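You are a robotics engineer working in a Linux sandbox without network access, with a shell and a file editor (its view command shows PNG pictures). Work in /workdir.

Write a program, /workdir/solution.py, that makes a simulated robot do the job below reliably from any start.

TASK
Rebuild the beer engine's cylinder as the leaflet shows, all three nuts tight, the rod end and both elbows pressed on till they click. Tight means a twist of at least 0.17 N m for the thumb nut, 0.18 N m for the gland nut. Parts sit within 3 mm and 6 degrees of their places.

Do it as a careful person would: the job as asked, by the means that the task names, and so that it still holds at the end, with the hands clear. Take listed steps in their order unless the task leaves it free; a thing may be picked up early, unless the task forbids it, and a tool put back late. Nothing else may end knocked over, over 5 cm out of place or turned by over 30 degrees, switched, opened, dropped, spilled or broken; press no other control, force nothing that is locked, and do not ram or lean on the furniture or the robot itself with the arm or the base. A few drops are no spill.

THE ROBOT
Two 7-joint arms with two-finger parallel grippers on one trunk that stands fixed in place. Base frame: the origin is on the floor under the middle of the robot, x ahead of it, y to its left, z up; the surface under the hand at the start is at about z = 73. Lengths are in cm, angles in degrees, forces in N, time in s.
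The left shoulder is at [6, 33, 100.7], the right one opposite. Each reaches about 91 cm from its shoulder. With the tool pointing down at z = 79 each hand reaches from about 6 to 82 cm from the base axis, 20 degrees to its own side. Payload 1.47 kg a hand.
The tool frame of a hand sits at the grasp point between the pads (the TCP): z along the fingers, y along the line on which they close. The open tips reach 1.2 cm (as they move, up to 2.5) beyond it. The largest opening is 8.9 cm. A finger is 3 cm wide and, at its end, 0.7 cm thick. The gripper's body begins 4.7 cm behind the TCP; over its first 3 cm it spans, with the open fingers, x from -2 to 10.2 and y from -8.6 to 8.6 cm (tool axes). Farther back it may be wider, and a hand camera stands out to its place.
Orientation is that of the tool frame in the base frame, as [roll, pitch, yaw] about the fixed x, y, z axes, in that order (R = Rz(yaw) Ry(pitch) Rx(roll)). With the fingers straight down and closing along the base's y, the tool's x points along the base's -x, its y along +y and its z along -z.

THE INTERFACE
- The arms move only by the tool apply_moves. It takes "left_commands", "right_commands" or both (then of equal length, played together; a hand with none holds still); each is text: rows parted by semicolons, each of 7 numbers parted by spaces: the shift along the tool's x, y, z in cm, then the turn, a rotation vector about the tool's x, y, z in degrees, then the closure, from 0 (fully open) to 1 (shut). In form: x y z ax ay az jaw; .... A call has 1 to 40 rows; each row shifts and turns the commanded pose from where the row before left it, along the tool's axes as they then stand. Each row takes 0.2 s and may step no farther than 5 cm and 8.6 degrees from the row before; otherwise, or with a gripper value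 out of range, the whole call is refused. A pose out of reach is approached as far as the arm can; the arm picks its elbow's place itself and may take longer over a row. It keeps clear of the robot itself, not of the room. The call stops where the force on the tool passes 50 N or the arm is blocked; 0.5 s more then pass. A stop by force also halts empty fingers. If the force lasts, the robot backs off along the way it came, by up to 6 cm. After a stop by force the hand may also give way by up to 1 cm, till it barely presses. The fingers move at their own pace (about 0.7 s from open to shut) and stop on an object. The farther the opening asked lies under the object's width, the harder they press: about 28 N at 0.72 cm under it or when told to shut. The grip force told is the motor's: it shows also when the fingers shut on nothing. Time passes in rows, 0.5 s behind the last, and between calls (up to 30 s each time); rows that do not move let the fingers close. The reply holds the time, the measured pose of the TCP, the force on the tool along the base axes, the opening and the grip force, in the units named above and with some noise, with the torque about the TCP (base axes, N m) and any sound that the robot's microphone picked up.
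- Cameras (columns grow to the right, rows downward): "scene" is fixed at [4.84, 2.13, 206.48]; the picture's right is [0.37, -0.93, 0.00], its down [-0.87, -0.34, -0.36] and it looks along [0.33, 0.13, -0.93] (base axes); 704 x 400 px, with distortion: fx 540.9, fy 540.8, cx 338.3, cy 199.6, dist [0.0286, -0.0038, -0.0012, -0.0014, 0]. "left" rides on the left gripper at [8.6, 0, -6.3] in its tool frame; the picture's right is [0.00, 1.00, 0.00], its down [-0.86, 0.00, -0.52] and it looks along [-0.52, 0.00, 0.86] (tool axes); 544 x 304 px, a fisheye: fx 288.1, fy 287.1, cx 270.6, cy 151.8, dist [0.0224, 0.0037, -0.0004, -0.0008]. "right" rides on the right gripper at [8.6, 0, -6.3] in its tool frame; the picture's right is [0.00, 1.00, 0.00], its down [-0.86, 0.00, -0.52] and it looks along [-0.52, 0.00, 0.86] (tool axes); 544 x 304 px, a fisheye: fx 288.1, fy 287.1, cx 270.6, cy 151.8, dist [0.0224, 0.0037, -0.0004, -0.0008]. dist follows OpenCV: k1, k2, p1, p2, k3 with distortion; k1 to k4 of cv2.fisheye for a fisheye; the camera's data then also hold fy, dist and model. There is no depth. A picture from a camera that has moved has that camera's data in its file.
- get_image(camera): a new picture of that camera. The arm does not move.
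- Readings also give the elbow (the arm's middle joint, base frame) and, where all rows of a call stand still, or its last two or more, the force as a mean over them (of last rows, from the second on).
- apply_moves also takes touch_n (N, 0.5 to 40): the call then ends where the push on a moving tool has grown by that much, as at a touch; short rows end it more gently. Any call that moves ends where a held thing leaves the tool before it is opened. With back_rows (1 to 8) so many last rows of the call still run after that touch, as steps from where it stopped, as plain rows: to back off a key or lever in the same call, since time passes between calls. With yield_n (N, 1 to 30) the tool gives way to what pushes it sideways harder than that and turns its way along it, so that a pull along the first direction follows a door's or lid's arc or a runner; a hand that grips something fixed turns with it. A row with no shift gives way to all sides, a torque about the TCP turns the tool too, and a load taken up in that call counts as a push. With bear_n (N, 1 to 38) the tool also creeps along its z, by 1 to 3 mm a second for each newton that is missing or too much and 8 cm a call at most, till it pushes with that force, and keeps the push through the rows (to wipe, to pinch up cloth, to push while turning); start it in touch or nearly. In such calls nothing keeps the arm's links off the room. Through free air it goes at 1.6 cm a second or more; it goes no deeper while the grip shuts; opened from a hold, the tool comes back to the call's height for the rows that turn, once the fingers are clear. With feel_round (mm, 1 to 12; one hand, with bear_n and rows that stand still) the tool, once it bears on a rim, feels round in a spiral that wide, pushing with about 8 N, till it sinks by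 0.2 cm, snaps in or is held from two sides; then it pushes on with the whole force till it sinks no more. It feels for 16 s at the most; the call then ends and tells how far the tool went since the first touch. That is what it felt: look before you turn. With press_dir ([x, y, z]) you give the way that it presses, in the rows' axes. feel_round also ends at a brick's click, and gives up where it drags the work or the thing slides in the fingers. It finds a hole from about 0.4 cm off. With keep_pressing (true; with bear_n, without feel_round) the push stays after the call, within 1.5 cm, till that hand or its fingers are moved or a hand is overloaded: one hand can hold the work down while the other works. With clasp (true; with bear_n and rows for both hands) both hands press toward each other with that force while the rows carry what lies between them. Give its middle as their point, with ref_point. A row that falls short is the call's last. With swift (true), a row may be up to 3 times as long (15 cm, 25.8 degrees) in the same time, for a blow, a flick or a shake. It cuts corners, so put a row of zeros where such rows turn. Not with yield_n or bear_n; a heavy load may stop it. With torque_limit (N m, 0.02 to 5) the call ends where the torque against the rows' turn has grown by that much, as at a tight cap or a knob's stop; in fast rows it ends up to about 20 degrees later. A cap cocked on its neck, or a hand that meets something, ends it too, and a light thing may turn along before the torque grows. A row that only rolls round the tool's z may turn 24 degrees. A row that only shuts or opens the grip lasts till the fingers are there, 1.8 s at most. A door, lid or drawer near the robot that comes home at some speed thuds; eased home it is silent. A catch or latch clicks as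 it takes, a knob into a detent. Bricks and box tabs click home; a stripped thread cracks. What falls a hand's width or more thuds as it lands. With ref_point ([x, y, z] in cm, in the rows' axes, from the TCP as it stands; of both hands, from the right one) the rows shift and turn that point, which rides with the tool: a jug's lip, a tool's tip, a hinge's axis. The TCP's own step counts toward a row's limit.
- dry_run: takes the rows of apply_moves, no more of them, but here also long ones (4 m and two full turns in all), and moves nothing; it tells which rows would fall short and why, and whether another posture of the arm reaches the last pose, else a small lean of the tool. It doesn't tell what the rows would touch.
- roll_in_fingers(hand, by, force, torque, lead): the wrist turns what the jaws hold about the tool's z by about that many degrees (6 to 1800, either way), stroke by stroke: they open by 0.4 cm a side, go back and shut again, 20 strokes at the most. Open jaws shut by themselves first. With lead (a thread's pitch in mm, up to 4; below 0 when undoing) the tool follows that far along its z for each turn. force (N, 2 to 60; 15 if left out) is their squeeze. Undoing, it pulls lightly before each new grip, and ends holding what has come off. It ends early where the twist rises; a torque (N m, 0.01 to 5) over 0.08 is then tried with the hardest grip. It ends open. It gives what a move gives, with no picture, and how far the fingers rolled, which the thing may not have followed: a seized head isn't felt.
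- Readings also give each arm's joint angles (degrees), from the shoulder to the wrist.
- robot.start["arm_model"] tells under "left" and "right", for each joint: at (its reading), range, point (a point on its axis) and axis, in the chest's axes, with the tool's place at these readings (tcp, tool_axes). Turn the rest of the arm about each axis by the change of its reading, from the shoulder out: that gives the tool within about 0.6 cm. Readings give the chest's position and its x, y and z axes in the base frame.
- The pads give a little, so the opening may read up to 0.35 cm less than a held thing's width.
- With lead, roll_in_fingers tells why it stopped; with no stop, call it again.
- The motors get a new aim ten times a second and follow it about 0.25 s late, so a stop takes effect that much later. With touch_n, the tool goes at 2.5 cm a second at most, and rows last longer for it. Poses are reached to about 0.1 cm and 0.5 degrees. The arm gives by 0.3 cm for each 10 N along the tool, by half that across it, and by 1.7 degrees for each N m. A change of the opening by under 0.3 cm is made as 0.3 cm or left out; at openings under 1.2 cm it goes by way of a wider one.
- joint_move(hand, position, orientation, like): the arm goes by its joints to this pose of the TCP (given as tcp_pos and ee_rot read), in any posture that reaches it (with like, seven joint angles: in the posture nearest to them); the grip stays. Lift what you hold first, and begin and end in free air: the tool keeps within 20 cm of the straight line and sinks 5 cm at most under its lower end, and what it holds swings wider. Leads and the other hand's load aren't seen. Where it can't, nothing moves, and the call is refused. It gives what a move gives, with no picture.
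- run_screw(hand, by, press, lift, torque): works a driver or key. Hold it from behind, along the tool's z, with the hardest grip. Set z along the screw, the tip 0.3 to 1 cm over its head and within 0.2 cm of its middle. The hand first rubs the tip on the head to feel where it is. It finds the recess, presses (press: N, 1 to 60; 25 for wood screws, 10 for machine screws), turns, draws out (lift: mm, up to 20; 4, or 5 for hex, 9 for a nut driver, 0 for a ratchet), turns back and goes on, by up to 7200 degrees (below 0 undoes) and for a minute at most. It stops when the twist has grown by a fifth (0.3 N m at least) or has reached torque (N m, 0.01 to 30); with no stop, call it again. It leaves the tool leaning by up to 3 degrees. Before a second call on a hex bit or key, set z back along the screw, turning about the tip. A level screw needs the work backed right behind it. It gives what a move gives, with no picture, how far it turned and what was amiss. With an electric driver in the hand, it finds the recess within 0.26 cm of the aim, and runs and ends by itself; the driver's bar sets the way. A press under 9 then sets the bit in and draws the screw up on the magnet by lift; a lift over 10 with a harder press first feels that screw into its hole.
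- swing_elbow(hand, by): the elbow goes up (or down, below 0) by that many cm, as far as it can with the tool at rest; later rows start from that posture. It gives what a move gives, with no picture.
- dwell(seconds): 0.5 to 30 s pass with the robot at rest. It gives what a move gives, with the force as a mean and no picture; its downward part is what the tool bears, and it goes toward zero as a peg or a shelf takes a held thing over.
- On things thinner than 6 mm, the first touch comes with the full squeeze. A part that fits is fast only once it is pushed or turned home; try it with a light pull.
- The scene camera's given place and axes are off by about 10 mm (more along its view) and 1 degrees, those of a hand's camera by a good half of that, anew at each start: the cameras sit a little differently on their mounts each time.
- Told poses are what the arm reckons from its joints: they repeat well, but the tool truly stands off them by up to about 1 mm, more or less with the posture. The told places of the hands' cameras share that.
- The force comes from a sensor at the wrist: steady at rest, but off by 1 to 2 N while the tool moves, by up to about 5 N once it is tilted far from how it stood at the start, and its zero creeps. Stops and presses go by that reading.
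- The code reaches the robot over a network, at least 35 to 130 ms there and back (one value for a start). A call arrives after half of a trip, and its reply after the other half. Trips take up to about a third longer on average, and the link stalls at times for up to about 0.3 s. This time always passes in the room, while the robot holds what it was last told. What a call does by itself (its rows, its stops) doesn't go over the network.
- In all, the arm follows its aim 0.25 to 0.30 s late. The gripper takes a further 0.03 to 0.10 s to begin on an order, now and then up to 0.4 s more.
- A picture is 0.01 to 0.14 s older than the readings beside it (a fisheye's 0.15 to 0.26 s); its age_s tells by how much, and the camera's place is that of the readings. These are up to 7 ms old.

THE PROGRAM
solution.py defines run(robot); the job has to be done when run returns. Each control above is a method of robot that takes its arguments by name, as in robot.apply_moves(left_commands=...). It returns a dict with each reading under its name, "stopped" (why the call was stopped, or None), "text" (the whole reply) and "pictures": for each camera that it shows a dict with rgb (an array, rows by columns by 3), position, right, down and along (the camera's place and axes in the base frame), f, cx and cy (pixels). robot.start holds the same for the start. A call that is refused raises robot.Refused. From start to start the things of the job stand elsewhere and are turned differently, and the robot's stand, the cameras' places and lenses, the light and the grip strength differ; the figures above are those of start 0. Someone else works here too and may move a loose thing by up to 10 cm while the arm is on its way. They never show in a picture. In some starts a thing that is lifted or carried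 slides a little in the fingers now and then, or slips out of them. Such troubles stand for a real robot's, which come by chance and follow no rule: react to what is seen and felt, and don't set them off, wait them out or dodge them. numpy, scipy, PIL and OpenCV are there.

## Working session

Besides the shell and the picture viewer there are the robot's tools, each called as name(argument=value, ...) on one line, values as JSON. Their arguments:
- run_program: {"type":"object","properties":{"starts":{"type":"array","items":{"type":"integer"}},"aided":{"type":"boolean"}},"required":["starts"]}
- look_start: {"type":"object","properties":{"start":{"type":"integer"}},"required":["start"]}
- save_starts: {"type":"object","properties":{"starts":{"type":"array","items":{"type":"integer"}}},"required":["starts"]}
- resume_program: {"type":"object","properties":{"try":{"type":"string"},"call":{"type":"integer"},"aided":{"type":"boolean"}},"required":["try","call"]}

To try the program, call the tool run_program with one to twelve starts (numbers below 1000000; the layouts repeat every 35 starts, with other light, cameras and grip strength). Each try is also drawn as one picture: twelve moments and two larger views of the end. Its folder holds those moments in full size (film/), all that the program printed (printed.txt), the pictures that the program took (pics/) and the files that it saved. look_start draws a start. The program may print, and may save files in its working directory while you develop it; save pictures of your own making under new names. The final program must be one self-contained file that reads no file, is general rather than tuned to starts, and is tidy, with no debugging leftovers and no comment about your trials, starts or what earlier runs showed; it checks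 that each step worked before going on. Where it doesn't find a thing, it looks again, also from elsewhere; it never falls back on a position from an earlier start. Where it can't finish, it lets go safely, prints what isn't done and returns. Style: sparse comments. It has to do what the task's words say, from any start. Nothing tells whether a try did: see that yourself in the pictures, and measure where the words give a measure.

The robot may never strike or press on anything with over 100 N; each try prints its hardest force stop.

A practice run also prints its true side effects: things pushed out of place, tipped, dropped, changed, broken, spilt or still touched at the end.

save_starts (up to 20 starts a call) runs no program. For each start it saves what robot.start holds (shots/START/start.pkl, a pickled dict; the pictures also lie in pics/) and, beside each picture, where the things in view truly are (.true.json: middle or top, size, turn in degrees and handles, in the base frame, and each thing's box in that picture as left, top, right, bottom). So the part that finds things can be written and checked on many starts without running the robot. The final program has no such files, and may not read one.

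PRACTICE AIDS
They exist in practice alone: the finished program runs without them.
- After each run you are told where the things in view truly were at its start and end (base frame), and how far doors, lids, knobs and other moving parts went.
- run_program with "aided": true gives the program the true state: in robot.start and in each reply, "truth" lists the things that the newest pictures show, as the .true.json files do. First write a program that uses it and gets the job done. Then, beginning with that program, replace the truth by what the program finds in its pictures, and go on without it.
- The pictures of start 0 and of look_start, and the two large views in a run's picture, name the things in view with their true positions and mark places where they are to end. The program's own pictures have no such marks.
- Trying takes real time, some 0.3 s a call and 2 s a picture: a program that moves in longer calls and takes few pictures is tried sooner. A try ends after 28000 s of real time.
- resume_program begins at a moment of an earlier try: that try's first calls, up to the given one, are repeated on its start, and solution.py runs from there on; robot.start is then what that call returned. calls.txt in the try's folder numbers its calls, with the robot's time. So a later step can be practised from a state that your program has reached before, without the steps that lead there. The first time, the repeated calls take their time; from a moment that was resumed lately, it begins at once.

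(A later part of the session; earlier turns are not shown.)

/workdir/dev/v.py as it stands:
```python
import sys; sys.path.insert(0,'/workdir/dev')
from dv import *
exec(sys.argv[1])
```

```bash
cd /workdir; cat dev/n.sh; dev/n.sh 4 "# piston" "# upper" | cut -c1-200 | head -90
```

```text
#!/bin/bash
# n.sh start from to
d=$(ls -d /workdir/runs/*_start$1 | tail -1); [ -d /workdir/runs/$1 ] && d=/workdir/runs/$1
grep -v "  fit" $d/notes.txt | grep -v "TORQUE\|~ stopped in row [0-9]*: TOUCH\|== state" | sed 's/; the commanded pose is now the measured one//; s/array(//g; s/  */ /g' | cut -c1-${W:-170} | sed -n "/$2/,/${3:-zzzz}/p"
[142] # piston
[142] move piston left p10 w1.0 s4.1 
[150] close True 0.99 28.1 err [ 0.09 -0.04 -0. ] tilt 0/0
[153] hold err [ 0.02 -0. -0. ] tilt 0/0
[157] lower -0.05 [0.19 0.26 1.95] err [ 0.03 -0.06 -0. ] tilt 0/0
[160] seated piston (0.0,-0.1,3.2-24.2 y-38 t0) saw ([0.02, 0.03, 0.07]), 'tilt 0 yaw 0.0') merit 0.54 n 210
[160] # flap
[166] tip [-0.06 0.03 0. ] (0.0,-0.1,3.2-24.2 y-38 t0)
[166] move piston flap left p0 w3.4 s4.2 
[174] close True 3.28 7.8 err [ 0.03 -0.03 -0. ] tilt 0/0
[177] hold err [ 0.22 -0.08 0.22] tilt 0/2
[182] lower 17.68 [-0.4 -0.04 0.28] err [ 0.26 -0.17 0.27] tilt 9/0
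[184] hold err [ 0.26 -0.1 0.23] tilt 9/6
[186] hold err [ 0.25 -0.1 0.36] tilt 3/5
[190] lower 17.59 [0.08 0.75 0. ] err [ 0.23 -0.17 0.45] tilt 3/0
[192] hold err [ 0.3 -0.17 0.49] tilt 3/6
[194] hold err [ 0.32 -0.17 0.55] tilt 4/0
[199] lower 17.39 [0.05 0.07 0.15] err [ 0.28 -0.12 0.56] tilt 13/0
[199] trouble the piston flap does not go in
[199] !! flap: the piston flap does not go in
[203] hold err [ 0.17 -0.09 0.28] tilt 13/9
[205] hold err [ 0.17 -0.04 0.2 ] tilt 5/6
[210] lower 0.37 [0.01 0.11 0.13] err [ 0.11 -0.03 0.28] tilt 4/0
[218] tip [-0.05 0.03 0. ] (0.0,-0.1,3.2-24.2 y-38 t0)
[218] move piston flap right p0 w3.4 s4.2 
[229] close True 3.23 7.2 err [ 0.06 0.01 -0. ] tilt 0/0
[232] hold err [ 0.14 -0.05 0.02] tilt 0/0
[235] lower 17.87 [-0.29 0.14 0.05] err [ 0.2 -0.04 0.01] tilt 3/0
[237] hold err [ 0.17 -0.04 -0.08] tilt 3/0
[240] lower 12.79 [ 0.16 -0.02 0.05] err [ 0.23 -0.08 -0.01] tilt 4/0
[241] ~ heard: thud
[243] seated piston flap (0.0,-0.1,6.0-6.8 y-18 t0) saw None merit 0.07 n 63
[247] seated piston flap (0.0,-0.1,6.0-6.8 y-18 t0) saw None merit 0.00 n 0
[247] trouble the piston flap is not on its seat
[247] !! flap: the piston flap is not on its seat
[251] seated piston flap (0.0,-0.1,6.0-6.8 y-18 t0) saw ([-0.08, 0.04, -0.15]), 'tilt 1 yaw -0.0') merit 0.00 n 0
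[255] tip [-0.14 0.04 0. ] (0.0,-0.1,3.2-24.2 y-38 t0)
[256] seated piston flap (0.0,-0.1,6.0-6.8 y-18 t0) saw None merit 0.23 n 64
[260] seated piston flap (0.0,-0.1,6.0-6.8 y-18 t0) saw None merit 0.00 n 0
[260] trouble the piston flap is not on its seat
[260] !! flap: the piston flap is not on its seat
[264] seated piston flap (0.0,-0.1,6.0-6.8 y-18 t0) saw ([-0.13, 0.06, -0.1 ]), 'tilt 1 yaw 0.0') merit 0.00 n 0
[268] tip [-0.15 0.02 0. ] (0.0,-0.1,3.2-24.2 y-38 t0)
[269] seated piston flap (0.0,-0.1,6.0-6.8 y-18 t0) saw None merit 0.27 n 63
[273] seated piston flap (0.0,-0.1,6.0-6.8 y-18 t0) saw None merit 0.00 n 0
[273] trouble the piston flap is not on its seat
[273] !! flap: the piston flap is not on its seat
[277] seated piston flap (0.0,-0.1,6.0-6.8 y-18 t0) saw ([-0.11, 0.06, -0.13]), 'tilt 1 yaw 0.0') merit 0.00 n 0
[281] tip [-0.15 0.01 0. ] (0.0,-0.1,3.2-24.2 y-38 t0)
[282] seated piston flap (0.0,-0.1,6.0-6.8 y-18 t0) saw None merit 0.24 n 64
[286] seated piston flap (0.0,-0.1,6.0-6.8 y-18 t0) saw None merit 0.00 n 0
[286] trouble the piston flap is not on its seat
[286] !! flap: the piston flap is not on its seat
[290] seated piston flap (0.0,-0.1,6.0-6.8 y-18 t0) saw ([-0.07, 0.03, -0.14]), 'tilt 1 yaw 0.0') merit 0.00 n 0
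[294] tip [-0.15 0.03 0. ] (0.0,-0.1,3.2-24.2 y-38 t0)
[295] seated piston flap (0.0,-0.1,6.0-6.8 y-18 t0) saw None merit 0.23 n 64
[299] seated piston flap (0.0,-0.1,6.0-6.8 y-18 t0) saw None merit 0.00 n 0
[299] trouble the piston flap is not on its seat
[299] !! flap: the piston flap is not on its seat
[299] !! NOT DONE flap
[302] !! real 746 cpu 83
```

```bash
cd /workdir; cat src/f_find.py
```

```text
# ---------------------------------------------------------------- finding things

def tones(shot):
    """Red over green, blue over green and brightness, as logarithms and relative to the bench."""
    if not hasattr(shot, "tones"):
        L = np.log(shot.smooth + 12)
        u, v, g = L[..., 0] - L[..., 1], L[..., 2] - L[..., 1], L[..., 1]
        bench = (u < 0.04) & (u > -0.3) & (v < -0.17) & (v > -0.55) & (g > 3.8)
        if bench.sum() < 500:
            bench = np.ones_like(bench)
        for _ in range(2):
            middle = [np.median(a[bench]) for a in (u, v, g)]
            bench = (abs(u - middle[0]) < 0.08) & (abs(v - middle[1]) < 0.12) & (g > 3.8) | (bench & (bench.sum() < 500))
        shot.tones = np.dstack([u - middle[0], v - middle[1], g - middle[2]]).astype(np.float32)
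    return shot.tones


def glassy(shot):
    """The picture with its faint bluish tinges brought out."""
    u, v, g = np.moveaxis(tones(shot), -1, 0)
    image = np.dstack([500 * v, 300 * (v - u), 220 * g])
    return np.maximum(image + 100 - cv2.GaussianBlur(image, (0, 0), 8), 0)


def foreign(t):
    """Near 1 where the tones are not the bench's, lit or shaded."""
    u, v, g = np.moveaxis(t, -1, 0)
    shade = ramp(-g, 0.1, 1.0)
    return np.max([ramp(u - 0.1 * shade, 0.05, 0.13), ramp(v - 0.1 * shade, 0.09, 0.2), ramp(-v, 0.2, 0.35)], axis=0)


def tint(t, colour):
    """Near 1 where the tones are those of the colour."""
    u, v, g = np.moveaxis(t, -1, 0)
    plain = ramp(u + v, 0.08, 0.2) * ramp(-abs(u - 0.1), -0.2, -0.12) * ramp(-v, -0.45, -0.33)
    return {
        "purple": lambda: ramp(u, 0.08, 0.25) * ramp(v, 0.22, 0.42),
        "blue": lambda: ramp(v - u, 0.2, 0.6) * ramp(-u, -0.08, 0.03),
        "red": lambda: ramp(u, 0.2, 0.55) * ramp(v + 0.18 * u, -0.08, 0.04) * ramp(-v, -0.35, -0.2),
        "orange": lambda: ramp(u, 0.12, 0.3) * ramp(-v - 0.1 * u, -0.02, 0.08) * ramp(u + v, -0.1, 0.05),
        "yellow": lambda: ramp(-v, 0.1, 0.35) * ramp(-v - u, -0.05, 0.1),
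        "brass": lambda: np.maximum(tint(t, "yellow"), 0.8 * tint(t, "white")),
        "white": lambda: plain * ramp(g, -0.45, -0.05),
        "black": lambda: plain * ramp(-g, 0, 0.4),
        "steel": lambda: plain,
        "glass": lambda: ramp(v - u, 0, 0.1) * ramp(-v, -0.35, -0.2) * ramp(-g, -0.15, 0.05),
        "bench": lambda: ramp(-u, -0.1, -0.05) * ramp(-abs(v), -0.2, -0.1) * ramp(g, -1.6, -1.2),
    }[colour]()


LOOKS = {
    "top end": ("white", 1.3), "piston": ("white", 2.2), "inlet elbow": ("blue", 0.9), "outlet elbow": ("red", 0.9),
    "rod seal": ("purple", 0.8), "piston flap": ("orange", 0.7), "barrel seal": ("black", 0.5),
    "thumb nut": ("black", 1.3), "gland nut": ("brass", 1.8), "inlet valve": ("yellow", 1.7),
    "rod end": ("steel", 0.9), "barrel": ("glass", 4),
}


class Plan:
    """A level grid of places, in the axes of the given frame."""

    def __init__(self, origin, xs, ys, cell):
        self.origin, self.cell = origin, cell
        X, Y = np.meshgrid(np.arange(*xs, cell), np.arange(*ys, cell), indexing="ij")
        self.P = carry(origin, np.stack([X, Y, 0 * X], -1))

    def view(self, shot, image, height):
        uv = shot.pixel(self.P + height * UP)
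        return sample(image, uv), shot.sees(uv).astype(np.float32)

    def blend(self, shots, colour, height, farthest=70):
        """How much of the colour the shots agree on at that height, and where they see anything."""
        total, weights = 0, 0
        for s in shots:
            values, seen = self.view(s, colour(tones(s)) if callable(colour) else tint(tones(s), colour), height)
            far = np.linalg.norm(self.P - s.place()[:3, 3], axis=-1)
            weight = seen * (far < farthest) * (30 / np.maximum(far, 25) / (1 + 3 * s.glare ** 2)) ** 3
            total, weights = total + values * weight, weights + weight
        return (total / (weights + 1e-6)).astype(np.float32), (weights > 0).astype(np.float32)

    def drape(self, things):
        """Lifts the places onto the level faces of the things."""
        self.P[..., 2] = BENCH
        for thing in things:
            P = carry(inv(thing.pose), self.P)
            for box in (s for s in thing.solids if isinstance(s, Box)):
                over = ((P[..., :2] > box.low[:2]) & (P[..., :2] < box.high[:2])).all(-1)
                self.P[over, 2] = np.maximum(self.P[over, 2], thing.pose[2, 3] + box.high[2])

    def patch(self, reach):
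        ticks = np.arange(-int(reach / self.cell), int(reach / self.cell) + 1) * self.cell
        return np.meshgrid(ticks, ticks, indexing="ij")


def mean_under(values, seen, mask):
    mask = (mask / mask.sum()).astype(np.float32)
    cover = cv2.filter2D(seen, -1, mask, borderType=cv2.BORDER_CONSTANT)
    return cv2.filter2D(values * seen, -1, mask, borderType=cv2.BORDER_CONSTANT) / np.maximum(cover, 1e-3), cover


def peaks(score, count, spacing):
    score, found = score.copy(), []
    for _ in range(count):
        i, j = np.unravel_index(score.argmax(), score.shape)
        found.append((float(score[i, j]), i, j))
        score[max(i - spacing, 0):i + spacing + 1, max(j - spacing, 0):j + spacing + 1] = -9
    return found


def level_fit(shots, solids, pose, spread=(2, 2, 0.05, 5), reaches=(5, 4, 3, 2, 2, 1.5), **how):
    """Fits place and yaw of a body that keeps its tilt."""
    def posed(x):
        return nudged(pose, np.r_[x[:3], 0, 0, x[3]])

    sights = [Sight(s, solids, lambda x, back=inv(s.place()): back @ posed(x), **how) for s in shots]
    fit = Fit(sights, np.zeros(4), spread, reaches)
    fit.pose = posed(fit.x)
    return fit


def spot_bottom_end(shots):
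    """Rough pose of the bottom end: its plate and the wooden block before it stand out from the bench."""
    plan = Plan(shift(z=BENCH), (10, 110), (-90, 90), 0.6)
    views = [plan.view(s, foreign(tones(s)), 1.5) for s in shots]
    seen = sum(w for _, w in views)
    values = sum(v * w for v, w in views) / np.maximum(seen, 1)
    seen = np.minimum(seen, 1)
    X, Y = plan.patch(28)
    guesses = []
    for yaw in range(-90, 91, 6):
        x, y, _ = np.moveaxis(carry(spin(z=-yaw), np.stack([X, Y, 0 * X], -1)), -1, 0)
        plate = np.maximum(abs(x + 1.2) - 7.5, abs(y) - 7.9)
        block = np.maximum(abs(x + 20) - 2.25, abs(y) - 8)
        terms = [(1, plate < -0.6), (-1, (plate > 1.2) & (plate < 3.5)), (0.6, block < -0.4), (-0.6, (block > 1) & (block < 3))]
        score = 0
        for weight, mask in terms:
            mean, cover = mean_under(values, seen, mask)
            score = score + weight * (0.5 + (mean - 0.5) * ramp(cover, 0.1, 0.6))
        top, i, j = peaks(score, 1, 1)[0]
        guesses.append((top, frame(plan.P[i, j]) @ spin(z=yaw)))
    guesses.sort(key=lambda g: -g[0])
    fits = [level_fit([s], BOTTOM_END, pose, (2, 2, 0.5, 5), (9, 8, 7, 6, 5, 4, 3, 2, 2, 1.5))
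            for _, pose in guesses[:3] for s in shots]
    return max(fits, key=lambda f: f.share * min(f.count, 300))


def spot_leaflet(shots, base):
    """The leaflet is the wide white sheet that stands behind the bottom end."""
    plan = Plan(base, (0, 55), (-60, 50), 0.6)
    values, seen = plan.blend(shots, "white", 0.3, 90)
    X, Y = plan.patch(30)
    guesses = []
    for yaw in range(-30, 31, 3):
        x, y, _ = np.moveaxis(carry(spin(z=-yaw), np.stack([X, Y, 0 * X], -1)), -1, 0)
        sheet = (x > 0.3) & (x < 3) & (abs(y) < 21)
        before = (x > -3) & (x < -0.6) & (abs(y) < 21)
        beside = (abs(x) < 2.5) & (abs(y) > 23.5) & (abs(y) < 28)
        white, cover = mean_under(values, seen, sheet)
        score = white * cover - mean_under(values, seen, before)[0] - 0.5 * mean_under(values, seen, beside)[0]
        top, i, j = peaks(score, 1, 1)[0]
        guesses.append((top, frame(plan.P[i, j], base[:3, :3]) @ spin(z=yaw) @ spin(y=LEAFLET_LEAN)))
    return level_fit(shots, LEAFLET, max(guesses, key=lambda g: g[0])[1], (2, 2, 0.05, 3), (14, 10, 8, 6, 4, 3, 2))


TUMBLES = {"inlet valve": (65, 110.5, 180), "barrel": (90,), "piston": (94.7,), "thumb nut": (90, 180),
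           "rod seal": (90,), "gland nut": (90, 180), "rod end": (0,), "inlet elbow": (-90,), "outlet elbow": (-90,)}


def rests(thing, step=15, tumbled=False):
    """The ways in which a part lies on the bench as a rule, or after a fall."""
    if tumbled:
        turns = [spin(y=tilt) @ spin(z=180) for tilt in TUMBLES.get(thing.name, ())]
    elif thing.name.endswith("elbow"):
        turns = [spin(y=90) @ spin(z=side * 102) for side in (1, -1)]
    elif thing.name == "rod end":
        turns = [spin(y=97) @ spin(z=180)]
    else:
        turns = [np.eye(4)]
    poses = []
    for T in turns:
        balls, middle = thing.balls(T), carry(T, thing.core.mean(0) if tumbled else thing.middle)
        T = shift(-middle[0], -middle[1], -(balls[:, 2] - balls[:, 3]).min()) @ T
        poses += [spin(z=yaw) @ T for yaw in range(0, 360, 360 if thing.round and abs(T[2, 2]) > 0.9 else step)]
    return poses


def free_fit(shots, thing, pose, spread=(0.3, 0.1, 3, 10), reaches=(4, 3, 2, 2, 1.5), screens=()):
    """Fits a part's pose; spread is that of its place, height, tilt and heading."""
    middle = carry(pose, thing.middle)

    def posed(x):
        return frame(middle + x[:3], turn(x[3:])) @ frame(-middle) @ pose

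    sights = [thing.sight(s, lambda x, back=inv(s.place()): back @ posed(x), screens) for s in shots]
    place, height, tilt, head = spread
    upright = thing.round and abs(pose[2, 2]) > 0.9
    fit = Fit(sights, np.zeros(6), (place, place, height, tilt, tilt, 0 if upright else head), reaches)
    fit.pose = posed(fit.x)
    return fit


def best_views(shots, P, count):
    """The nearest shots that show the points."""
    shots = [s for s in shots if s.sees(s.pixel(P)).mean() > 0.85]
    return sorted(shots, key=lambda s: norm(s.place()[:3, 3] - P.mean(0)) * (1 + s.glare ** 2))[:count]


def colour_match(shots, thing, pose):
    P = carry(pose, thing.core)
    shares = []
    for s in shots:
        uv = s.pixel(P)
        uv = uv[s.sees(uv)]
        if len(uv):
            shares.append(tint(sample(tones(s), uv[:, None]), LOOKS[thing.name][0]).mean())
    return float(np.mean(shares)) if shares else 0.0


def judged_fit(shots, thing, pose, spread, **how):
    fit = free_fit(shots, thing, pose, spread, **how)
    fit.merit = fit.share * math.sqrt(0.1 + colour_match(shots, thing, fit.pose))
    return fit


def spout_ways(shots, part, pose):
    """Turns of an elbow about its stem, round the one in which its spout covers the most of its colour."""
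    yaws = np.arange(-180, 180, 2)
    spout = np.array([(-x, y, 2.5) for x in (1.2, 1.5, 1.8, 2.1) for y in (-0.35, -0.18, 0, 0.18, 0.35)])
    P = np.vstack([carry(spin(z=yaw), spout) for yaw in yaws])
    score = -abs(yaws) / 900 - (carry(pose, P)[:, 2].reshape(len(yaws), -1).mean(1) < BENCH + 0.2)
    for s in shots:
        uv, eye = s.pixel(carry(pose, P)), carry(inv(pose), s.place()[:3, 3])
        free = s.sees(uv) & ~hidden(part.solids[:1], P, eye) & ~hidden(part.solids[:1], P, 2 * P - eye)
        colour = tint(sample(tones(s), uv[:, None])[:, 0], LOOKS[part.name][0])
        score = score + np.where(free, colour, 0.4).reshape(len(yaws), -1).mean(1) / len(shots)
    return [pose @ spin(z=yaws[score.argmax()] + more) for more in (0, -8, 8, -16, 16, -24, 24)]


def resting_fit(shots, thing, pose, screens, **how):
    """Fits a loose part; a pose in which it rests on the bench is preferred to one in which it leans on something."""
    def gaps(T):
        P, r = np.hsplit(thing.balls(T), [3])
        beside = [(depth_in(solids, carry(inv(at), P)) - r[:, 0]).min() for solids, at in screens]
        return (P[:, 2:] - r).min() - BENCH, min(beside, default=9)

    def tried(T, spread, doubt):
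        fit = judged_fit(shots, thing, T, spread, screens=screens, **how)
        under, beside = gaps(fit.pose)
        fit.worth = fit.merit - doubt + 2 * min(under + 0.1, 0) + 0.8 * np.clip(beside + 0.15, -0.15, 0)
        fit.pose = above(fit.pose, max(-under, 0))
        return fit

    pose, upright = thing.variants(pose)[0], abs(pose[2, 2]) > 0.9
    fits = [tried(pose, (0.4, 0.1, 4, 6), 0.07)]
    for T in spout_ways(shots, thing, fits[0].pose)[:5] if thing.name.endswith("elbow") else ():
        rolled = between(T[:3, 0], fits[0].pose[:3, 0]) > 15 and tried(T, (0.4, 0.1, 6, 6), 0.07)
        if rolled and rolled.worth > fits[0].worth + 0.03:
            fits, pose = [rolled], rolled.pose
    centre = carry(pose, thing.middle)
    for rest in rests(thing, 360) + rests(thing, 360, True):
        up, rise = pose[:3, :3] @ rest[2, :3], BENCH + carry(rest, thing.middle)[2] - centre[2]
        if between(up, UP) < 14 and rise > -0.35:
            level = frame(centre + rise * UP, swing(up, UP)) @ frame(-centre) @ pose
            fits.append(tried(level, (0.4, 0.03, 0.2 if upright else 1, 5), 0))
    for way in range(0, 360, 60) if gaps(fits[0].pose)[1] < 0.3 and not upright and thing.middle[2] < 2 else ():
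        T = frame(centre, turn(turn((0, 0, way))[:, 0] * 14)) @ frame(-centre) @ fits[0].pose
        T = above(T, -min(gaps(T)[0], 0.3))
        T = next((above(T, z) for z in np.arange(0, 0.9, 0.1) if gaps(above(T, z))[1] > -0.1), T)
        fits.append(tried(T, (0.4, 0.05, 4, 6), 0.07))
    return max(fits, key=lambda f: f.worth)


def tumbled_fit(shots, thing, pose):
    """Tries a small part in every attitude near its place, for one that leans on something or has fallen over."""
    chance = np.random.default_rng(1)
    maps = [np.maximum(tint(tones(s), LOOKS[thing.name][0]), 0.6 * s.blind).astype(np.float32) for s in shots]
    middle = thing.core.mean(0)
    skin = thing.skin[::1 + len(thing.skin) // 70, :3] - middle
    R = Rotation.random(1500, random_state=1).as_matrix()
    p = carry(pose, middle) + chance.normal(0, 0.15, (1500, 3))
    for spread in (14, 9, 5, 0):
        P = p[:, None] + 0.94 * skin @ R.transpose(0, 2, 1)
        score = np.mean([sample(m, s.pixel(P)).mean(1) for s, m in zip(shots, maps)], 0)
        order = np.argsort(0.2 * np.maximum(BENCH - P[..., 2].min(1), 0) - score)
        keep = []
        for k in order[:400]:
            axes = [2] if thing.round else [0, 2]
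            if len(keep) < 30 and all(abs(R[k][:, axes] - R[n][:, axes]).max() > 0.3 for n in keep):
                keep.append(k)
        best = [frame(p[k], R[k]) @ frame(-middle) for k in keep[:6]]
        wobble = chance.normal(0, 1, (len(keep), 30, 6)) * spread * (np.arange(30) > 0)[:, None]
        R = Rotation.from_rotvec(wobble[..., :3].reshape(-1, 3), degrees=True).as_matrix() @ np.repeat(R[keep], 30, 0)
        p = np.repeat(p[keep], 30, 0) + 0.015 * wobble[..., 3:].reshape(-1, 3)
    return max((judged_fit(shots, thing, T, (0.3, 0.3, 12, 12)) for T in best), key=lambda f: f.merit)


def glass_map(shots, plan):
    """High where the barrel stands: it tinges what lies behind it blue, and its upper rim most of all."""
    def ridges(t):
        blue = np.ascontiguousarray(t[..., 1])
        return ramp(cv2.morphologyEx(blue, cv2.MORPH_TOPHAT, np.ones((11, 11), np.uint8)), 0.015, 0.08)

    r = np.hypot(*plan.patch(4.5))
    terms = [(2, ridges, 11.3, (r > 2.1) & (r < 2.65), (r > 2.9) & (r < 3.6))]
    terms += [(1, lambda t: tint(t, "glass"), height, r < 2.4, (r > 3.3) & (r < 4.4)) for height in (1.5, 6)]
    score = 0
    for weight, response, height, inside, around in terms:
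        values, seen = plan.blend(shots, response, height)
        mean, cover = mean_under(values, seen, inside)
        score = score + weight * (mean - mean_under(values, seen, around)[0]) * (cover > 0.6)
    return score / 3


def screens_at(place, things):
    """Those of the things that may hide what lies at the place."""
    return [(t.solids, t.pose) for t in things if t.pose is not None and t.name not in ("barrel", "leaflet")
            and norm((t.centre - place)[:2]) < 12]


def overlap(thing, pose, others):
    """How much of the part would lie inside the others."""
    P = carry(pose, thing.core)
    inside = np.zeros(len(P), bool)
    for other in others:
        if other.pose is not None and norm(other.centre - P.mean(0)) < 22:
            inside |= depth_in(other.solids, carry(inv(other.pose), P)) < 0.25
    return inside.mean()


def likeness(shots, plan, thing, poses, tumbled):
    """For each of the rests, how well the part's colour fills its outline at each place of the plan."""
    colour, height = LOOKS[thing.name]
    if colour == "glass" and not tumbled:
        return [glass_map(shots, plan)]
    colour, blends, scores = "steel" if tumbled and thing.name == "piston" else colour, {}, []
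    X, Y = plan.patch(max(4.5, np.hypot(*thing.balls(poses[0])[:, :2].T).max() + 1.5))
    for T in poses:
        if tumbled:
            height = round(carry(T, thing.core)[:, 2].mean() + 0.2, 1)
        if height not in blends:
            blends[height] = plan.blend(shots, colour, height)
        levels = np.arange(0.3, 2 * height, 0.5) if tumbled else [height - 0.15]
        depth = np.min([depth_in(thing.solids, carry(inv(T), np.stack([X, Y, 0 * X + z], -1))) for z in levels], 0)
        inside, cover = mean_under(*blends[height], depth < 0)
        around, _ = mean_under(*blends[height], (depth > 0.35) & (depth < 1.0))
        scores.append((inside - around) * (cover > 0.6))
    return scores


def sighting(shots, plan, allowed, thing, others, tumbled=False):
    """The best fit of a part anywhere on the plan: first by its colour and outline, then by its edges."""
    small = thing.skin[:, 2].max() < 4
    poses = rests(thing, 15 if small or not tumbled else 5, tumbled)
    if not poses:
        return None
    scores, fits, spots = np.array(likeness(shots, plan, thing, poses, tumbled)) * allowed, [], []
    spread = (0.4, 0.25, 7, 12) if small else (0.5, 0.03, 0.3, 6)
    for top, i, j in peaks(scores.max(0), 25, int(1.5 / plan.cell)):
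        if top < 0.06 or len(spots) > 4 or (spots and top < 0.55 * spots[0]):
            break
        i0, j0 = max(i - 3, 0), max(j - 3, 0)
        near = scores[:, i0:i + 4, j0:j + 4]
        for rank, k in enumerate(np.argsort(-near.max((1, 2)))[:12 if tumbled else 4]):
            di, dj = np.unravel_index(near[k].argmax(), near[k].shape)
            pose = frame(plan.P[i0 + di, j0 + dj], plan.origin[:3, :3]) @ poses[k]
            views = best_views(shots, carry(pose, thing.core) * (1, 1, 0) + (plan.P[i, j, 2] + LOOKS[thing.name][1]) * UP, 5)
            if not views or overlap(thing, pose, others) > 0.45:
                break
            fit = judged_fit(views, thing, pose, spread, reaches=(5, 4, 3, 2, 2, 1.5))
            if overlap(thing, fit.pose, others) < 0.45:
                fits.append((fit, views))
                spots += [top] * (rank == 0)
        if fits and max(f.share for f, _ in fits) > 0.72:
            break
    if not fits:
        return None
    fit, views = max(fits, key=lambda f: f[0].merit)
    if (small or thing.name == "top end") and fit.share < 0.62:
        other = tumbled_fit(views, thing, fit.pose)
        fit = other if other.merit > fit.merit + 0.04 else fit
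    fit.pose = resting_fit(views, thing, fit.pose, screens_at(carry(fit.pose, thing.middle), others)).pose
    return fit


def bench_top(shots, plan):
    """Which places of the plan lie on the bench."""
    values, seen = plan.blend(shots, "bench", 0, 90)
    green = cv2.morphologyEx((values > 0.6).astype(np.uint8), cv2.MORPH_OPEN, np.ones((15, 15), np.uint8))
    _, labels, stats, _ = cv2.connectedComponentsWithStats(green)
    hull = cv2.convexHull(cv2.findNonZero((labels == 1 + stats[1:, cv2.CC_STAT_AREA].argmax()).astype(np.uint8)))
    return cv2.fillConvexPoly(np.zeros_like(green), hull, 1)
```

```bash
cd /workdir; grep -n "def " dev/v.py; sed -n '/^\[174\]/,/^\[184\]/p' runs/032_start4/notes.txt | cut -c1-170; python3 dev/v.py "show_fits(4,176,250,sc=2)"
```

```text
[174] close True 3.28 7.8 err [ 0.03 -0.03 -0.  ] tilt 0/0
[177]   fit look_at_hold [0.01 0.   0.02 0.06 0.   0.  ] n 115 share 0.46
[177]   fit look_at_hold [-0.29  0.    0.26  2.44  0.    0.  ] n 114 share 0.60
[177] hold err [ 0.22 -0.08  0.22] tilt 0/2
[177]   fit look_at_seat [0.02 0.02 0.   0.08] n 563 share 0.84
[182]   ~ stopped in row 9: TOUCH
[182] lower 17.68 [-0.4  -0.04  0.28] err [ 0.26 -0.17  0.27] tilt 9/0
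[184]   fit look_at_hold [ 0.    0.    0.   -0.04  0.    0.  ] n 112 share 0.42
```

```bash
cd /workdir; cat src/b_shot.py src/c_models.py
```

```text
# ---------------------------------------------------------------- pictures

def glare(picture):
    """From 0 for a well exposed picture to 1 for one that is washed out."""
    return ramp(np.mean(picture["rgb"][..., 1] > 250), 0.12, 0.5)


class Shot:
    """A picture, with the told place of its camera and of the tool that carries it."""

    def __init__(self, picture, mount, tool=None, opening=WIDEST):
        self.rgb = np.ascontiguousarray(picture["rgb"])
        self.smooth = cv2.GaussianBlur(self.rgb.astype(np.float32), (0, 0), 0.6)
        axes = np.stack([picture[k] for k in ("right", "down", "along")], 1)
        u, _, v = np.linalg.svd(axes)
        self.told = frame(picture["position"], u @ v)
        self.mount, self.tool, self.opening, self.glare = mount, tool, opening, glare(picture)
        self.focal = np.array([picture["f"], picture.get("fy", picture["f"])])
        self.centre = np.array([picture["cx"], picture["cy"]])
        self.dist = np.array(picture.get("dist", [0] * 5), float)
        self.fisheye = picture.get("model") == "fisheye"
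        self.size = np.array(self.rgb.shape[1::-1])
        self.blind = np.zeros(self.rgb.shape[:2], np.uint8)
        if tool is not None:
            self.mask_fingers()

    def place(self, mount=None):
        m = self.mount if mount is None else mount
        return self.told @ frame(m[:3], turn(m[3:]))

    def lens(self, Q):
        x, y, z = np.moveaxis(Q, -1, 0)
        k = self.dist
        if self.fisheye:
            r = np.hypot(x, y) + 1e-12
            t = np.arctan2(r, z)
            s = t * (1 + t * t * (k[0] + t * t * (k[1] + t * t * (k[2] + t * t * k[3])))) / r
            s = np.where(t < 1.45, s, 9 / r)
            return self.centre + self.focal * np.stack([x * s, y * s], -1)
        z = np.maximum(z, 0.8 * np.hypot(x, y) + 1e-9)
        x, y = x / z, y / z
        q = x * x + y * y
        s = 1 + q * (k[0] + q * (k[1] + q * k[4]))
        return self.centre + self.focal * np.stack([x * s + 2 * k[2] * x * y + k[3] * (q + 2 * x * x),
                                                    y * s + k[2] * (q + 2 * y * y) + 2 * k[3] * x * y], -1)

    def pixel(self, P):
        return self.lens(carry(inv(self.place()), P))

    def ray(self, uv):
        uv = np.asarray(uv, float)
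        K = np.array([[self.focal[0], 0, self.centre[0]], [0, self.focal[1], self.centre[1]], [0, 0, 1]])
        undo = cv2.fisheye.undistortPoints if self.fisheye else cv2.undistortPoints
        n = undo(uv.reshape(-1, 1, 2), K, self.dist).reshape(-1, 2)
        return unit(np.c_[n, np.ones(len(n))] @ self.place()[:3, :3].T).reshape(uv.shape[:-1] + (3,))

    def at_height(self, uv, z):
        eye, d = self.place()[:3, 3], self.ray(uv)
        return eye + d * (z - eye[2]) / np.minimum(d[..., 2:], -1e-3)

    def mask_fingers(self):
        self.blind[:] = 0
        for corners in finger_hulls(self.opening):
            t = np.linspace(0, 1, 5)[:, None, None, None]
            dense = (corners[:, None] * t + corners[None] * (1 - t)).reshape(-1, 3)
            uv = self.pixel(carry(self.tool, dense))
            cv2.fillConvexPoly(self.blind, cv2.convexHull(np.round(uv).astype(np.int32)), 1)
        grow = 5 if self.mount.any() else 45
        self.blind = cv2.dilate(self.blind, np.ones((grow, grow), np.uint8))

    def mask_sheet(self, pose, low, high):
        """Leaves out what an upright rectangle (in the yz plane of pose) covers."""
        Y, Z = np.meshgrid(np.linspace(low[0], high[0], 16), np.linspace(low[1], high[1], 12))
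        uv = self.pixel(carry(pose, np.stack([0 * Y, Y, Z], -1)))
        for quad in np.stack([uv[:-1, :-1], uv[1:, :-1], uv[1:, 1:], uv[:-1, 1:]], 2).reshape(-1, 4, 2):
            if np.ptp(quad, axis=0).max() < 200:
                cv2.fillConvexPoly(self.blind, np.round(quad).astype(np.int32), 1)

    def sees(self, uv, border=2):
        inside = ((uv >= border) & (uv <= self.size - 1 - border)).all(-1)
        u, v = np.moveaxis(np.clip(np.round(uv), 0, self.size - 1).astype(int), -1, 0)
        return inside & (self.blind[v, u] == 0)


def sample(image, uv):
    flat = uv.reshape(len(uv), -1, 2).astype(np.float32)
    out = cv2.remap(image, flat[..., 0], flat[..., 1], cv2.INTER_LINEAR, borderMode=cv2.BORDER_REPLICATE)
    return out.reshape(uv.shape[:-1] + image.shape[2:])


def tip_reach(opening):
    """How far the finger tips stand beyond the TCP."""
    return math.sqrt(5.5 ** 2 - (opening / 2 - 0.9) ** 2) - 2.99


def finger_hulls(opening):
    tip, half = tip_reach(opening), opening / 2
    pad = [(x, half + y, tip - z) for x in (-1.6, 1.6) for y, z in ((0, 0), (0.75, 0), (0, 4.0), (1.35, 4.0))]
    link = [(x, half + y, tip - z) for x in (-1.6, 1.6) for y, z in ((0.2, 3.6), (1.8, 3.6), (-1, 7), (3.6, 6.5))]
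    return [np.array(h) * (1, side, 1) for h in (pad, link) for side in (-1, 1)]


# ---------------------------------------------------------------- fitting models to edges

class Sight:
    """A body in a shot. relative(x) gives the body's pose in the camera's axes for parameters x."""

    def __init__(self, shot, solids, relative, screens=(), clear=False, masked=True):
        self.shot, self.image, self.solids, self.relative = shot, shot.smooth, solids, relative
        self.screens, self.clear, self.masked = screens, clear, masked

    def outline(self, x):
        shot, T = self.shot, self.relative(x)
        eye = inv(T)[:3, 3]
        step = max(0.08, 3.0 * norm(eye) / shot.focal[0])
        parts = [s.edges(eye, step) for s in self.solids]
        P, tangent = np.vstack([p for p, _ in parts]), np.vstack([t for _, t in parts])
        uv = shot.lens(carry(T, P))
        keep = shot.sees(uv, 3) if self.masked else ((uv > 3) & (uv < shot.size - 4)).all(1)
        P, tangent, uv = P[keep], tangent[keep], uv[keep]
        keep = np.ones(len(P), bool)
        if len(P) and not self.clear:
            keep &= ~hidden(self.solids, P, eye)
        keep[keep] = ~screened(self.screens, carry(shot.place() @ T, P[keep]), shot.place()[:3, 3])
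        self.P, tangent, self.uv = P[keep], tangent[keep], uv[keep]
        self.along = unit(shot.lens(carry(T, self.P + 0.01 * tangent)) - self.uv)
        self.normal = self.along[:, ::-1] * (1, -1)

    def profiles(self, reach):
        """The strength of the colour step at half-pixel offsets across each outline point."""
        offsets = np.arange(-reach - 1, reach + 1.01, 0.5)
        line = self.uv[:, None] + offsets[:, None] * self.normal[:, None]
        colour = sum(sample(self.image, line + k * self.along[:, None]) for k in (-1, 0, 1)) / 3
        step = np.linalg.norm(colour[:, 2:] - colour[:, :-2], axis=2)
        return offsets[1:-1], step, step / (colour[:, 1:-1].mean(2) + 40)

    def match(self, x, reach):
        self.outline(x)
        if not len(self.P):
            self.target, self.weight = self.uv, np.zeros(0)
            return
        offsets, step, contrast = self.profiles(reach)
        a, b, c = step[:, :-2], step[:, 1:-1], step[:, 2:]
        offsets, contrast = offsets[1:-1], contrast[:, 1:-1]
        merit = ((b >= a) & (b > c)) * np.sqrt(contrast) * np.exp(-0.6 * (offsets / reach) ** 2)
        i, j = np.arange(len(b)), merit.argmax(1)
        a, b, c = a[i, j], b[i, j], c[i, j]
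        offset = offsets[j] + 0.25 * np.clip((c - a) / (2 * b - a - c + 1e-6), -1, 1)
        self.target = self.uv + offset[:, None] * self.normal
        self.weight = (merit[i, j] > 0) * np.clip((contrast[i, j] - 0.025) / 0.08, 0, 1)

    def misses(self, x):
        return ((self.shot.lens(carry(self.relative(x), self.P)) - self.target) * self.normal).sum(1)


class Fit:
    """Gauss-Newton on the edges of several sights, with a Gaussian prior of the given spread."""

    def __init__(self, sights, start, spread, reaches=(5, 4, 3, 2, 2, 1.5), centre=None, matched=False):
        x, spread = np.array(start, float), np.array(spread, float)
        centre = x.copy() if centre is None else np.array(centre, float)
        free = np.flatnonzero(spread > 0)
        stiff = 1 / spread[free] ** 2
        for reach in reaches:
            for s in () if matched else sights:
                s.match(x, reach)
            weight = np.concatenate([s.weight for s in sights])
            miss = np.concatenate([s.misses(x) for s in sights])
            J = np.stack([np.concatenate([s.misses(x + 1e-3 * np.eye(len(x))[k]) for s in sights]) - miss
                          for k in free], 1) * 1e3
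            d = np.zeros(len(free))
            for scale in (0.6, 0.4, 0.3, 0.3):
                w = 0.5 * weight / (1 + ((miss + J @ d) / (scale * reach)) ** 2) ** 2
                H = (J.T * w) @ J + np.diag(stiff)
                d = -np.linalg.solve(H, (J.T * w) @ miss + stiff * (x - centre)[free])
            x[free] += d
        self.x, self.count = x, len(miss)
        self.error = np.zeros(len(x))
        self.error[free] = np.sqrt(np.diag(np.linalg.inv(H)))
        self.shares = [float(np.mean(s.weight * (abs(s.misses(x)) < 0.9))) if len(s.weight) else 0.0 for s in sights]
        self.share = float(np.mean(weight * (abs(miss + J @ d) < 0.9))) if len(miss) else 0.0


# ---------------------------------------------------------------- the things of the job
# The bottom end's frame lies on the bench under the cylinder's axis, with the IN tab toward -x.

BENCH = 73.0
SEAT, FLOOR, TIE_TOP, TIE_APART = 3.05, 3.2, 17.65, 5.0
INLET_X, OUTLET_X = -5.82, -4.6
BARREL_TALL, TOP_THICK, BOSS_TOP, PISTON_TALL = 11.75, 1.3, 4.3, 21.0
STEM, BLOCK_TOP, BLOCK_X = 1.07, 2.2, -19.97


def tube(tall, outer, inner):
    return [Lathe([(0, outer), (tall, outer)], [(0, inner), (tall, inner)])]


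def elbow(stem):
    return [Lathe([(0, stem - 0.1), (0.15, stem), (STEM, stem), (STEM + 0.01, 0.89), (3.12, 0.89), (3.29, 0.72)],
                  rims=[(0, stem - 0.1), (STEM + 0.01, 0.89), (3.29, 0.72)]),
            Lathe([(0.8, 0.47), (1.95, 0.47), (2.38, 0.36)], at=shift(z=2.5) @ spin(y=-90), rims=[(2.38, 0.36)])]


BALL = [(2.9 + 0.73 * math.sin(t), 0.73 * math.cos(t)) for t in (-0.9, -0.45, 0, 0.45, 0.9, 1.35)]
BOTTOM_END = [Box((-8.65, -7.9, 0), (6.3, 7.9, 0.55)), Box((-3.75, -6.27, 0.55), (3.75, 6.27, SEAT)),
              Box((-7.4, -1.6, 0.55), (-3.75, 1.6, SEAT)), Mouth(INLET_X, 0, SEAT, 0.66), Mouth(0, 0, SEAT, 0.52),
              *[Lathe([(SEAT, 0.28), (TIE_TOP, 0.28)], at=shift(y=y)) for y in (-TIE_APART, TIE_APART)]]
BLOCK = [Box((-2.25, -8, 0), (2.25, 8, BLOCK_TOP)), Mouth(0, 0, BLOCK_TOP, 0.65),
         Mouth(0, 6, BLOCK_TOP, 0.5), Mouth(0, -6, BLOCK_TOP, 0.5)]
TOWER = [Lathe([(3.2, 2.9), (15.1, 2.9)]), Box((-3.1, -6.3, 15.1), (3.1, 6.3, 18.3)), Box((-7, -1.5, 15.1), (-3.1, 1.5, 18.7)),
         Lathe([(18.3, 1.7), (20.4, 1.7), (20.41, 0.5), (24.2, 0.5)])]
LEAFLET = [Box((0, -21.15, 0), (0.05, 21.15, 30))]
LEAFLET_LEAN = 28.4

# The wall behind the bench, and generous balls round its lamps and round the side table.
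WALL = 39.0
FURNITURE = np.array([(x, y, 48.5, 10.0) for x in (23, 32) for y in (-37, 47, 65)] + [(x, -69, 12, 16) for x in (-8, 6, 20, 34)])
SHAPES = {
    "barrel seal": tube(0.62, 2.94, 2.48),
    "inlet valve": [Lathe([(0, 0.42), (1.35, 0.42), (1.36, 0.95), (1.55, 1.15), (1.65, 1.12), (1.66, 0.71),
                           (2.75, 0.71), (2.86, 0.6)], rims=[(0, 0.42), (1.55, 1.15), (2.8, 0.68)])],
    "barrel": [Lathe([(0, 2.42), (0.6, 2.42), (0.61, 2.69), (11.08, 2.69), (11.09, 2.42), (BARREL_TALL, 2.42)],
                     [(0, 2.17), (BARREL_TALL, 2.17)])],
    "piston": [Lathe([(0, 2.02), (2.65, 2.02), (2.66, 0.5), (20.82, 0.5), (PISTON_TALL, 0.33)])],
    "piston flap": tube(0.8, 1.69, 0.57),
    "top end": [Box((-3.1, -6.3, 0), (3.1, 6.3, TOP_THICK)), Box((-6, -1.5, 0), (-3.1, 1.5, TOP_THICK)),
                Mouth(OUTLET_X, 0, TOP_THICK, 0.5), Mouth(0, TIE_APART, TOP_THICK, 0.35),
                Mouth(0, -TIE_APART, TOP_THICK, 0.35), Mouth(0, 0, BOSS_TOP, 0.97),
                Lathe([(TOP_THICK, 1.28), (BOSS_TOP, 1.28)])],
    "thumb nut": [Lathe([(0, 0.87), (0.4, 0.87), (0.41, 1.23), (1.63, 1.23), (1.78, 1.12)], [(0, 0.32), (1.78, 0.32)],
                        rims=[(0, 0.87), (0.41, 1.23), (1.72, 1.17), (1.78, 0.32)])],
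    "rod seal": tube(1.0, 0.88, 0.58),
    "gland nut": [Lathe([(0, 1.68), (1.85, 1.68), (1.98, 1.6)], [(0, 1.3), (1.5, 1.3), (1.51, 0.57), (1.98, 0.57)],
                        rims=[(0, 1.68), (1.92, 1.64), (1.98, 0.57)])],
    "rod end": [Lathe([(0, 0.94), (1.55, 0.94), (1.9, 0.44)] + BALL, [(0, 0.58), (1.2, 0.55), (1.21, -1)],
                      rims=[(0, 0.94), (1.55, 0.94), (0, 0.6)])],
    "inlet elbow": elbow(0.6),
    "outlet elbow": elbow(0.44),
}


def skin(solids, gap=0.6):
    """Balls (x, y, z, radius) that stand for the solids in checks of clearance."""
    balls = []
    for s in solids:
        if isinstance(s, Box):
            ticks = [np.linspace(a, b, max(2, round((b - a) / gap / 1.3) + 1)) for a, b in zip(s.low, s.high)]
            P = np.stack(np.meshgrid(*ticks), -1).reshape(-1, 3)
            P = P[((P == s.low) | (P == s.high)).any(1)]
            balls.append(np.c_[P, np.zeros(len(P))])
        elif isinstance(s, Lathe):
            z0, z1 = s.outline[[0, -1], 0]
            heights = np.r_[np.linspace(z0, z1, int((z1 - z0) / gap) + 2), s.outline[1:-1, 0]]
            for z in np.unique(heights.round(2)):
                r = np.interp(z, *s.outline.T)
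                if r < 0.52 and z0 + r < z < z1 - r:
                    P = np.array([[0, 0, z, r]])
                else:
                    a = np.linspace(0, 2 * np.pi, max(6, int(6.3 * r / gap)), endpoint=False)
                    P = np.stack([r * np.cos(a), r * np.sin(a), z + 0 * a, 0 * a], 1)
                balls.append(np.c_[carry(s.at, P[:, :3]), P[:, 3]])
    return np.vstack(balls)


class Thing:
    def __init__(self, name, solids=None, pose=None, gap=0.6):
        self.name, self.pose = name, pose
        self.solids = SHAPES[name] if solids is None else solids
        self.skin = skin(self.solids, gap)
        self.middle = (self.skin[:, :3].min(0) + self.skin[:, :3].max(0)) / 2
        spots = np.random.default_rng(0).uniform(self.skin[:, :3].min(0), self.skin[:, :3].max(0), (6000, 3))
        self.core = spots[depth_in(self.solids, spots) < -0.1][:80]
        self.round = name not in ("top end", "inlet elbow", "outlet elbow")
        self.loose, self.lost, self.seat, self.tries = solids is None, False, None, []
        self.faint = 0.17 if name == "barrel" else 0.3

    def balls(self, pose=None):
        return np.c_[carry(self.pose if pose is None else pose, self.skin[:, :3]), self.skin[:, 3]]

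    def sight(self, shot, relative, screens=()):
        sight = Sight(shot, self.solids, relative, screens)
        if self.name == "barrel":
            sight.image = glassy(shot)
        return sight

    def variants(self, pose, step=15):
        """The poses that look the same as this one; of a lying part only the one with its x upward."""
        if not self.round:
            return [pose]
        if abs(pose[2, 2]) < 0.6:
            return [pose @ spin(z=heading(pose[2]))]
        return [pose @ spin(z=yaw) for yaw in range(0, 360, step)]

    def flip(self):
        """Swaps the ends of a part that is the same either way up; False for any other."""
        even = self.name in ("barrel seal", "barrel", "piston flap", "rod seal")
        if even:
            self.pose = self.pose @ shift(z=2 * self.middle[2]) @ spin(y=180)
        return even

    @property
    def tilt(self):
        return between(self.pose[:3, 2], UP)

    @property
    def centre(self):
        return carry(self.pose, self.middle)


# ---------------------------------------------------------------- the hand's own shape

FINGER_EDGES = [Wire(np.multiply(a, (1, side, 1)), np.multiply(b, (1, side, 1))) for side in (1, -1) for a, b in (
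    ((-1.457, 4.44, -0.58), (-1.457, 4.44, 0.82)), ((-1.1, 4.44, 1.08), (1.0, 4.44, 1.08)),
    ((1.345, 4.72, 1.219), (1.345, 5.06, 1.219)), ((1.45, 5.222, 0.12), (1.45, 5.222, 1.02)))]


def slab(P, low, high):
    d = np.maximum(np.array(low) - P, P - np.array(high))
    return np.linalg.norm(np.maximum(d, 0), axis=-1) + np.minimum(d.max(-1), 0)


def rod_depth(P, a, b, radius):
    ab = b - a
    t = np.clip(((P - a) * ab).sum(-1, keepdims=True) / (ab * ab).sum(-1, keepdims=True), 0, 1)
    return np.linalg.norm(P - a - t * ab, axis=-1) - radius


def finger_depth(P, opening):
    P = np.stack([P[..., 0], abs(P[..., 1]), P[..., 2]], -1)
    tip, half = tip_reach(opening), opening / 2
    return np.minimum(slab(P, (-1.6, half, tip - 1.4), (1.6, half + 0.7, tip)),
                      slab(P, (-1.6, half, tip - 4), (1.6, half + 1.3, tip - 1.2)))


def body_depth(P, opening):
    """Distance of points in the tool's axes from all of the hand behind the finger pads."""
    x, y, z = P[..., 0], abs(P[..., 1]), P[..., 2]
    P = np.stack([x, y, z], -1)
    tip, half = tip_reach(opening), opening / 2
    knuckle = 5.2 + 0.385 * opening
    links = np.maximum(slab(P, (-1.5, min(half + 0.2, 1.4), -8.5), (1.5, knuckle, tip - 3.8)),
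                       0.62 * (y - half - 1.8) + 0.78 * (z - tip + 3.8))
    thick = np.interp(z, (-15, -4.7), (3.75, 2.3))
    body = slab(np.stack([abs(x) - thick, y, z], -1), (-9, -9, -15.5), (0, 5.1, -4.6))
    wrist = np.maximum(np.hypot(x, y) - np.interp(z, (-19, -15), (4.6, 4.0)), np.maximum(z + 15, -29 - z))
    camera = rod_depth(P, np.array([8.7, 0, -7.3]), np.array([9.3, 0, -8.2]), 1.9)
    bracket = rod_depth(P, np.array([3.0, 0, -12.2]), np.array([9, 0, -8.5]), 0.8)
    return np.min([links, body, wrist, camera, bracket, slab(P, (-5.7, -1, -11.7), (0, 1.7, -8))], axis=0)


def hand_corners(opening):
    """Balls at the hand's outermost places, behind the finger pads."""
    balls = [(8.7, 0, -7.3, 1.9), (9.3, 0, -8.2, 1.9), (0, 0, -19, 4.6), (0, 0, -24.7, 4.8)]
    for y in (-1, 1):
        balls += [(-2.3, 5.1 * y, -4.6, 0), (2.3, 5.1 * y, -4.6, 0), (-5.7, 1.7 * y, -8, 0),
                  (0, (4.4 + 0.385 * opening) * y, -5, 0.9)]
    return np.array(balls)
```

```bash
cd /workdir; cat dev/v.py; grep -n "^def " dev/lib*.py dev/*.py | grep -i "show_\|calls\|truths\|cell_\|put_hand\|part_of\|draw_on\|tile\|log_shots\|load_log" | sort -u
```

```text
import sys; sys.path.insert(0,'/workdir/dev')
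from dv import *
exec(sys.argv[1])
dev/dv.py:107:def show_pics(k,calls=None,lo=0,hi=10**9,f=0.85):
dev/dv.py:115:def truths(k,name,lo=0,hi=10**9):
dev/dv.py:121:def calls(k,lo,hi,h='left'):
dev/dv.py:137:def cell_of(k,tag='00'):
dev/dv.py:149:def part_of(c,name,i=0): return [p for p in c.parts if p.name==name][i]
dev/dv.py:150:def draw_on(shots,part,pose=None,sc=380):
dev/dv.py:156:def cell_no_log(k,tag):
dev/dv.py:166:def put_hand(h,T):
dev/dv.py:24:def tile(ims,width=1900,out='/tmp/m.png',labels=None):
dev/dv.py:67:def load_log(k): return sum((pickle.load(open(f,'rb')) for f in sorted(glob.glob(rundir(k)+'/log*.pkl'))),[])
dev/dv.py:68:def log_shots(log,mounts=None):
dev/dv.py:95:def show_fits(k,lo=0,hi=10**9,sc=380,tags=None,plain=False):
```

View /tmp/m.png

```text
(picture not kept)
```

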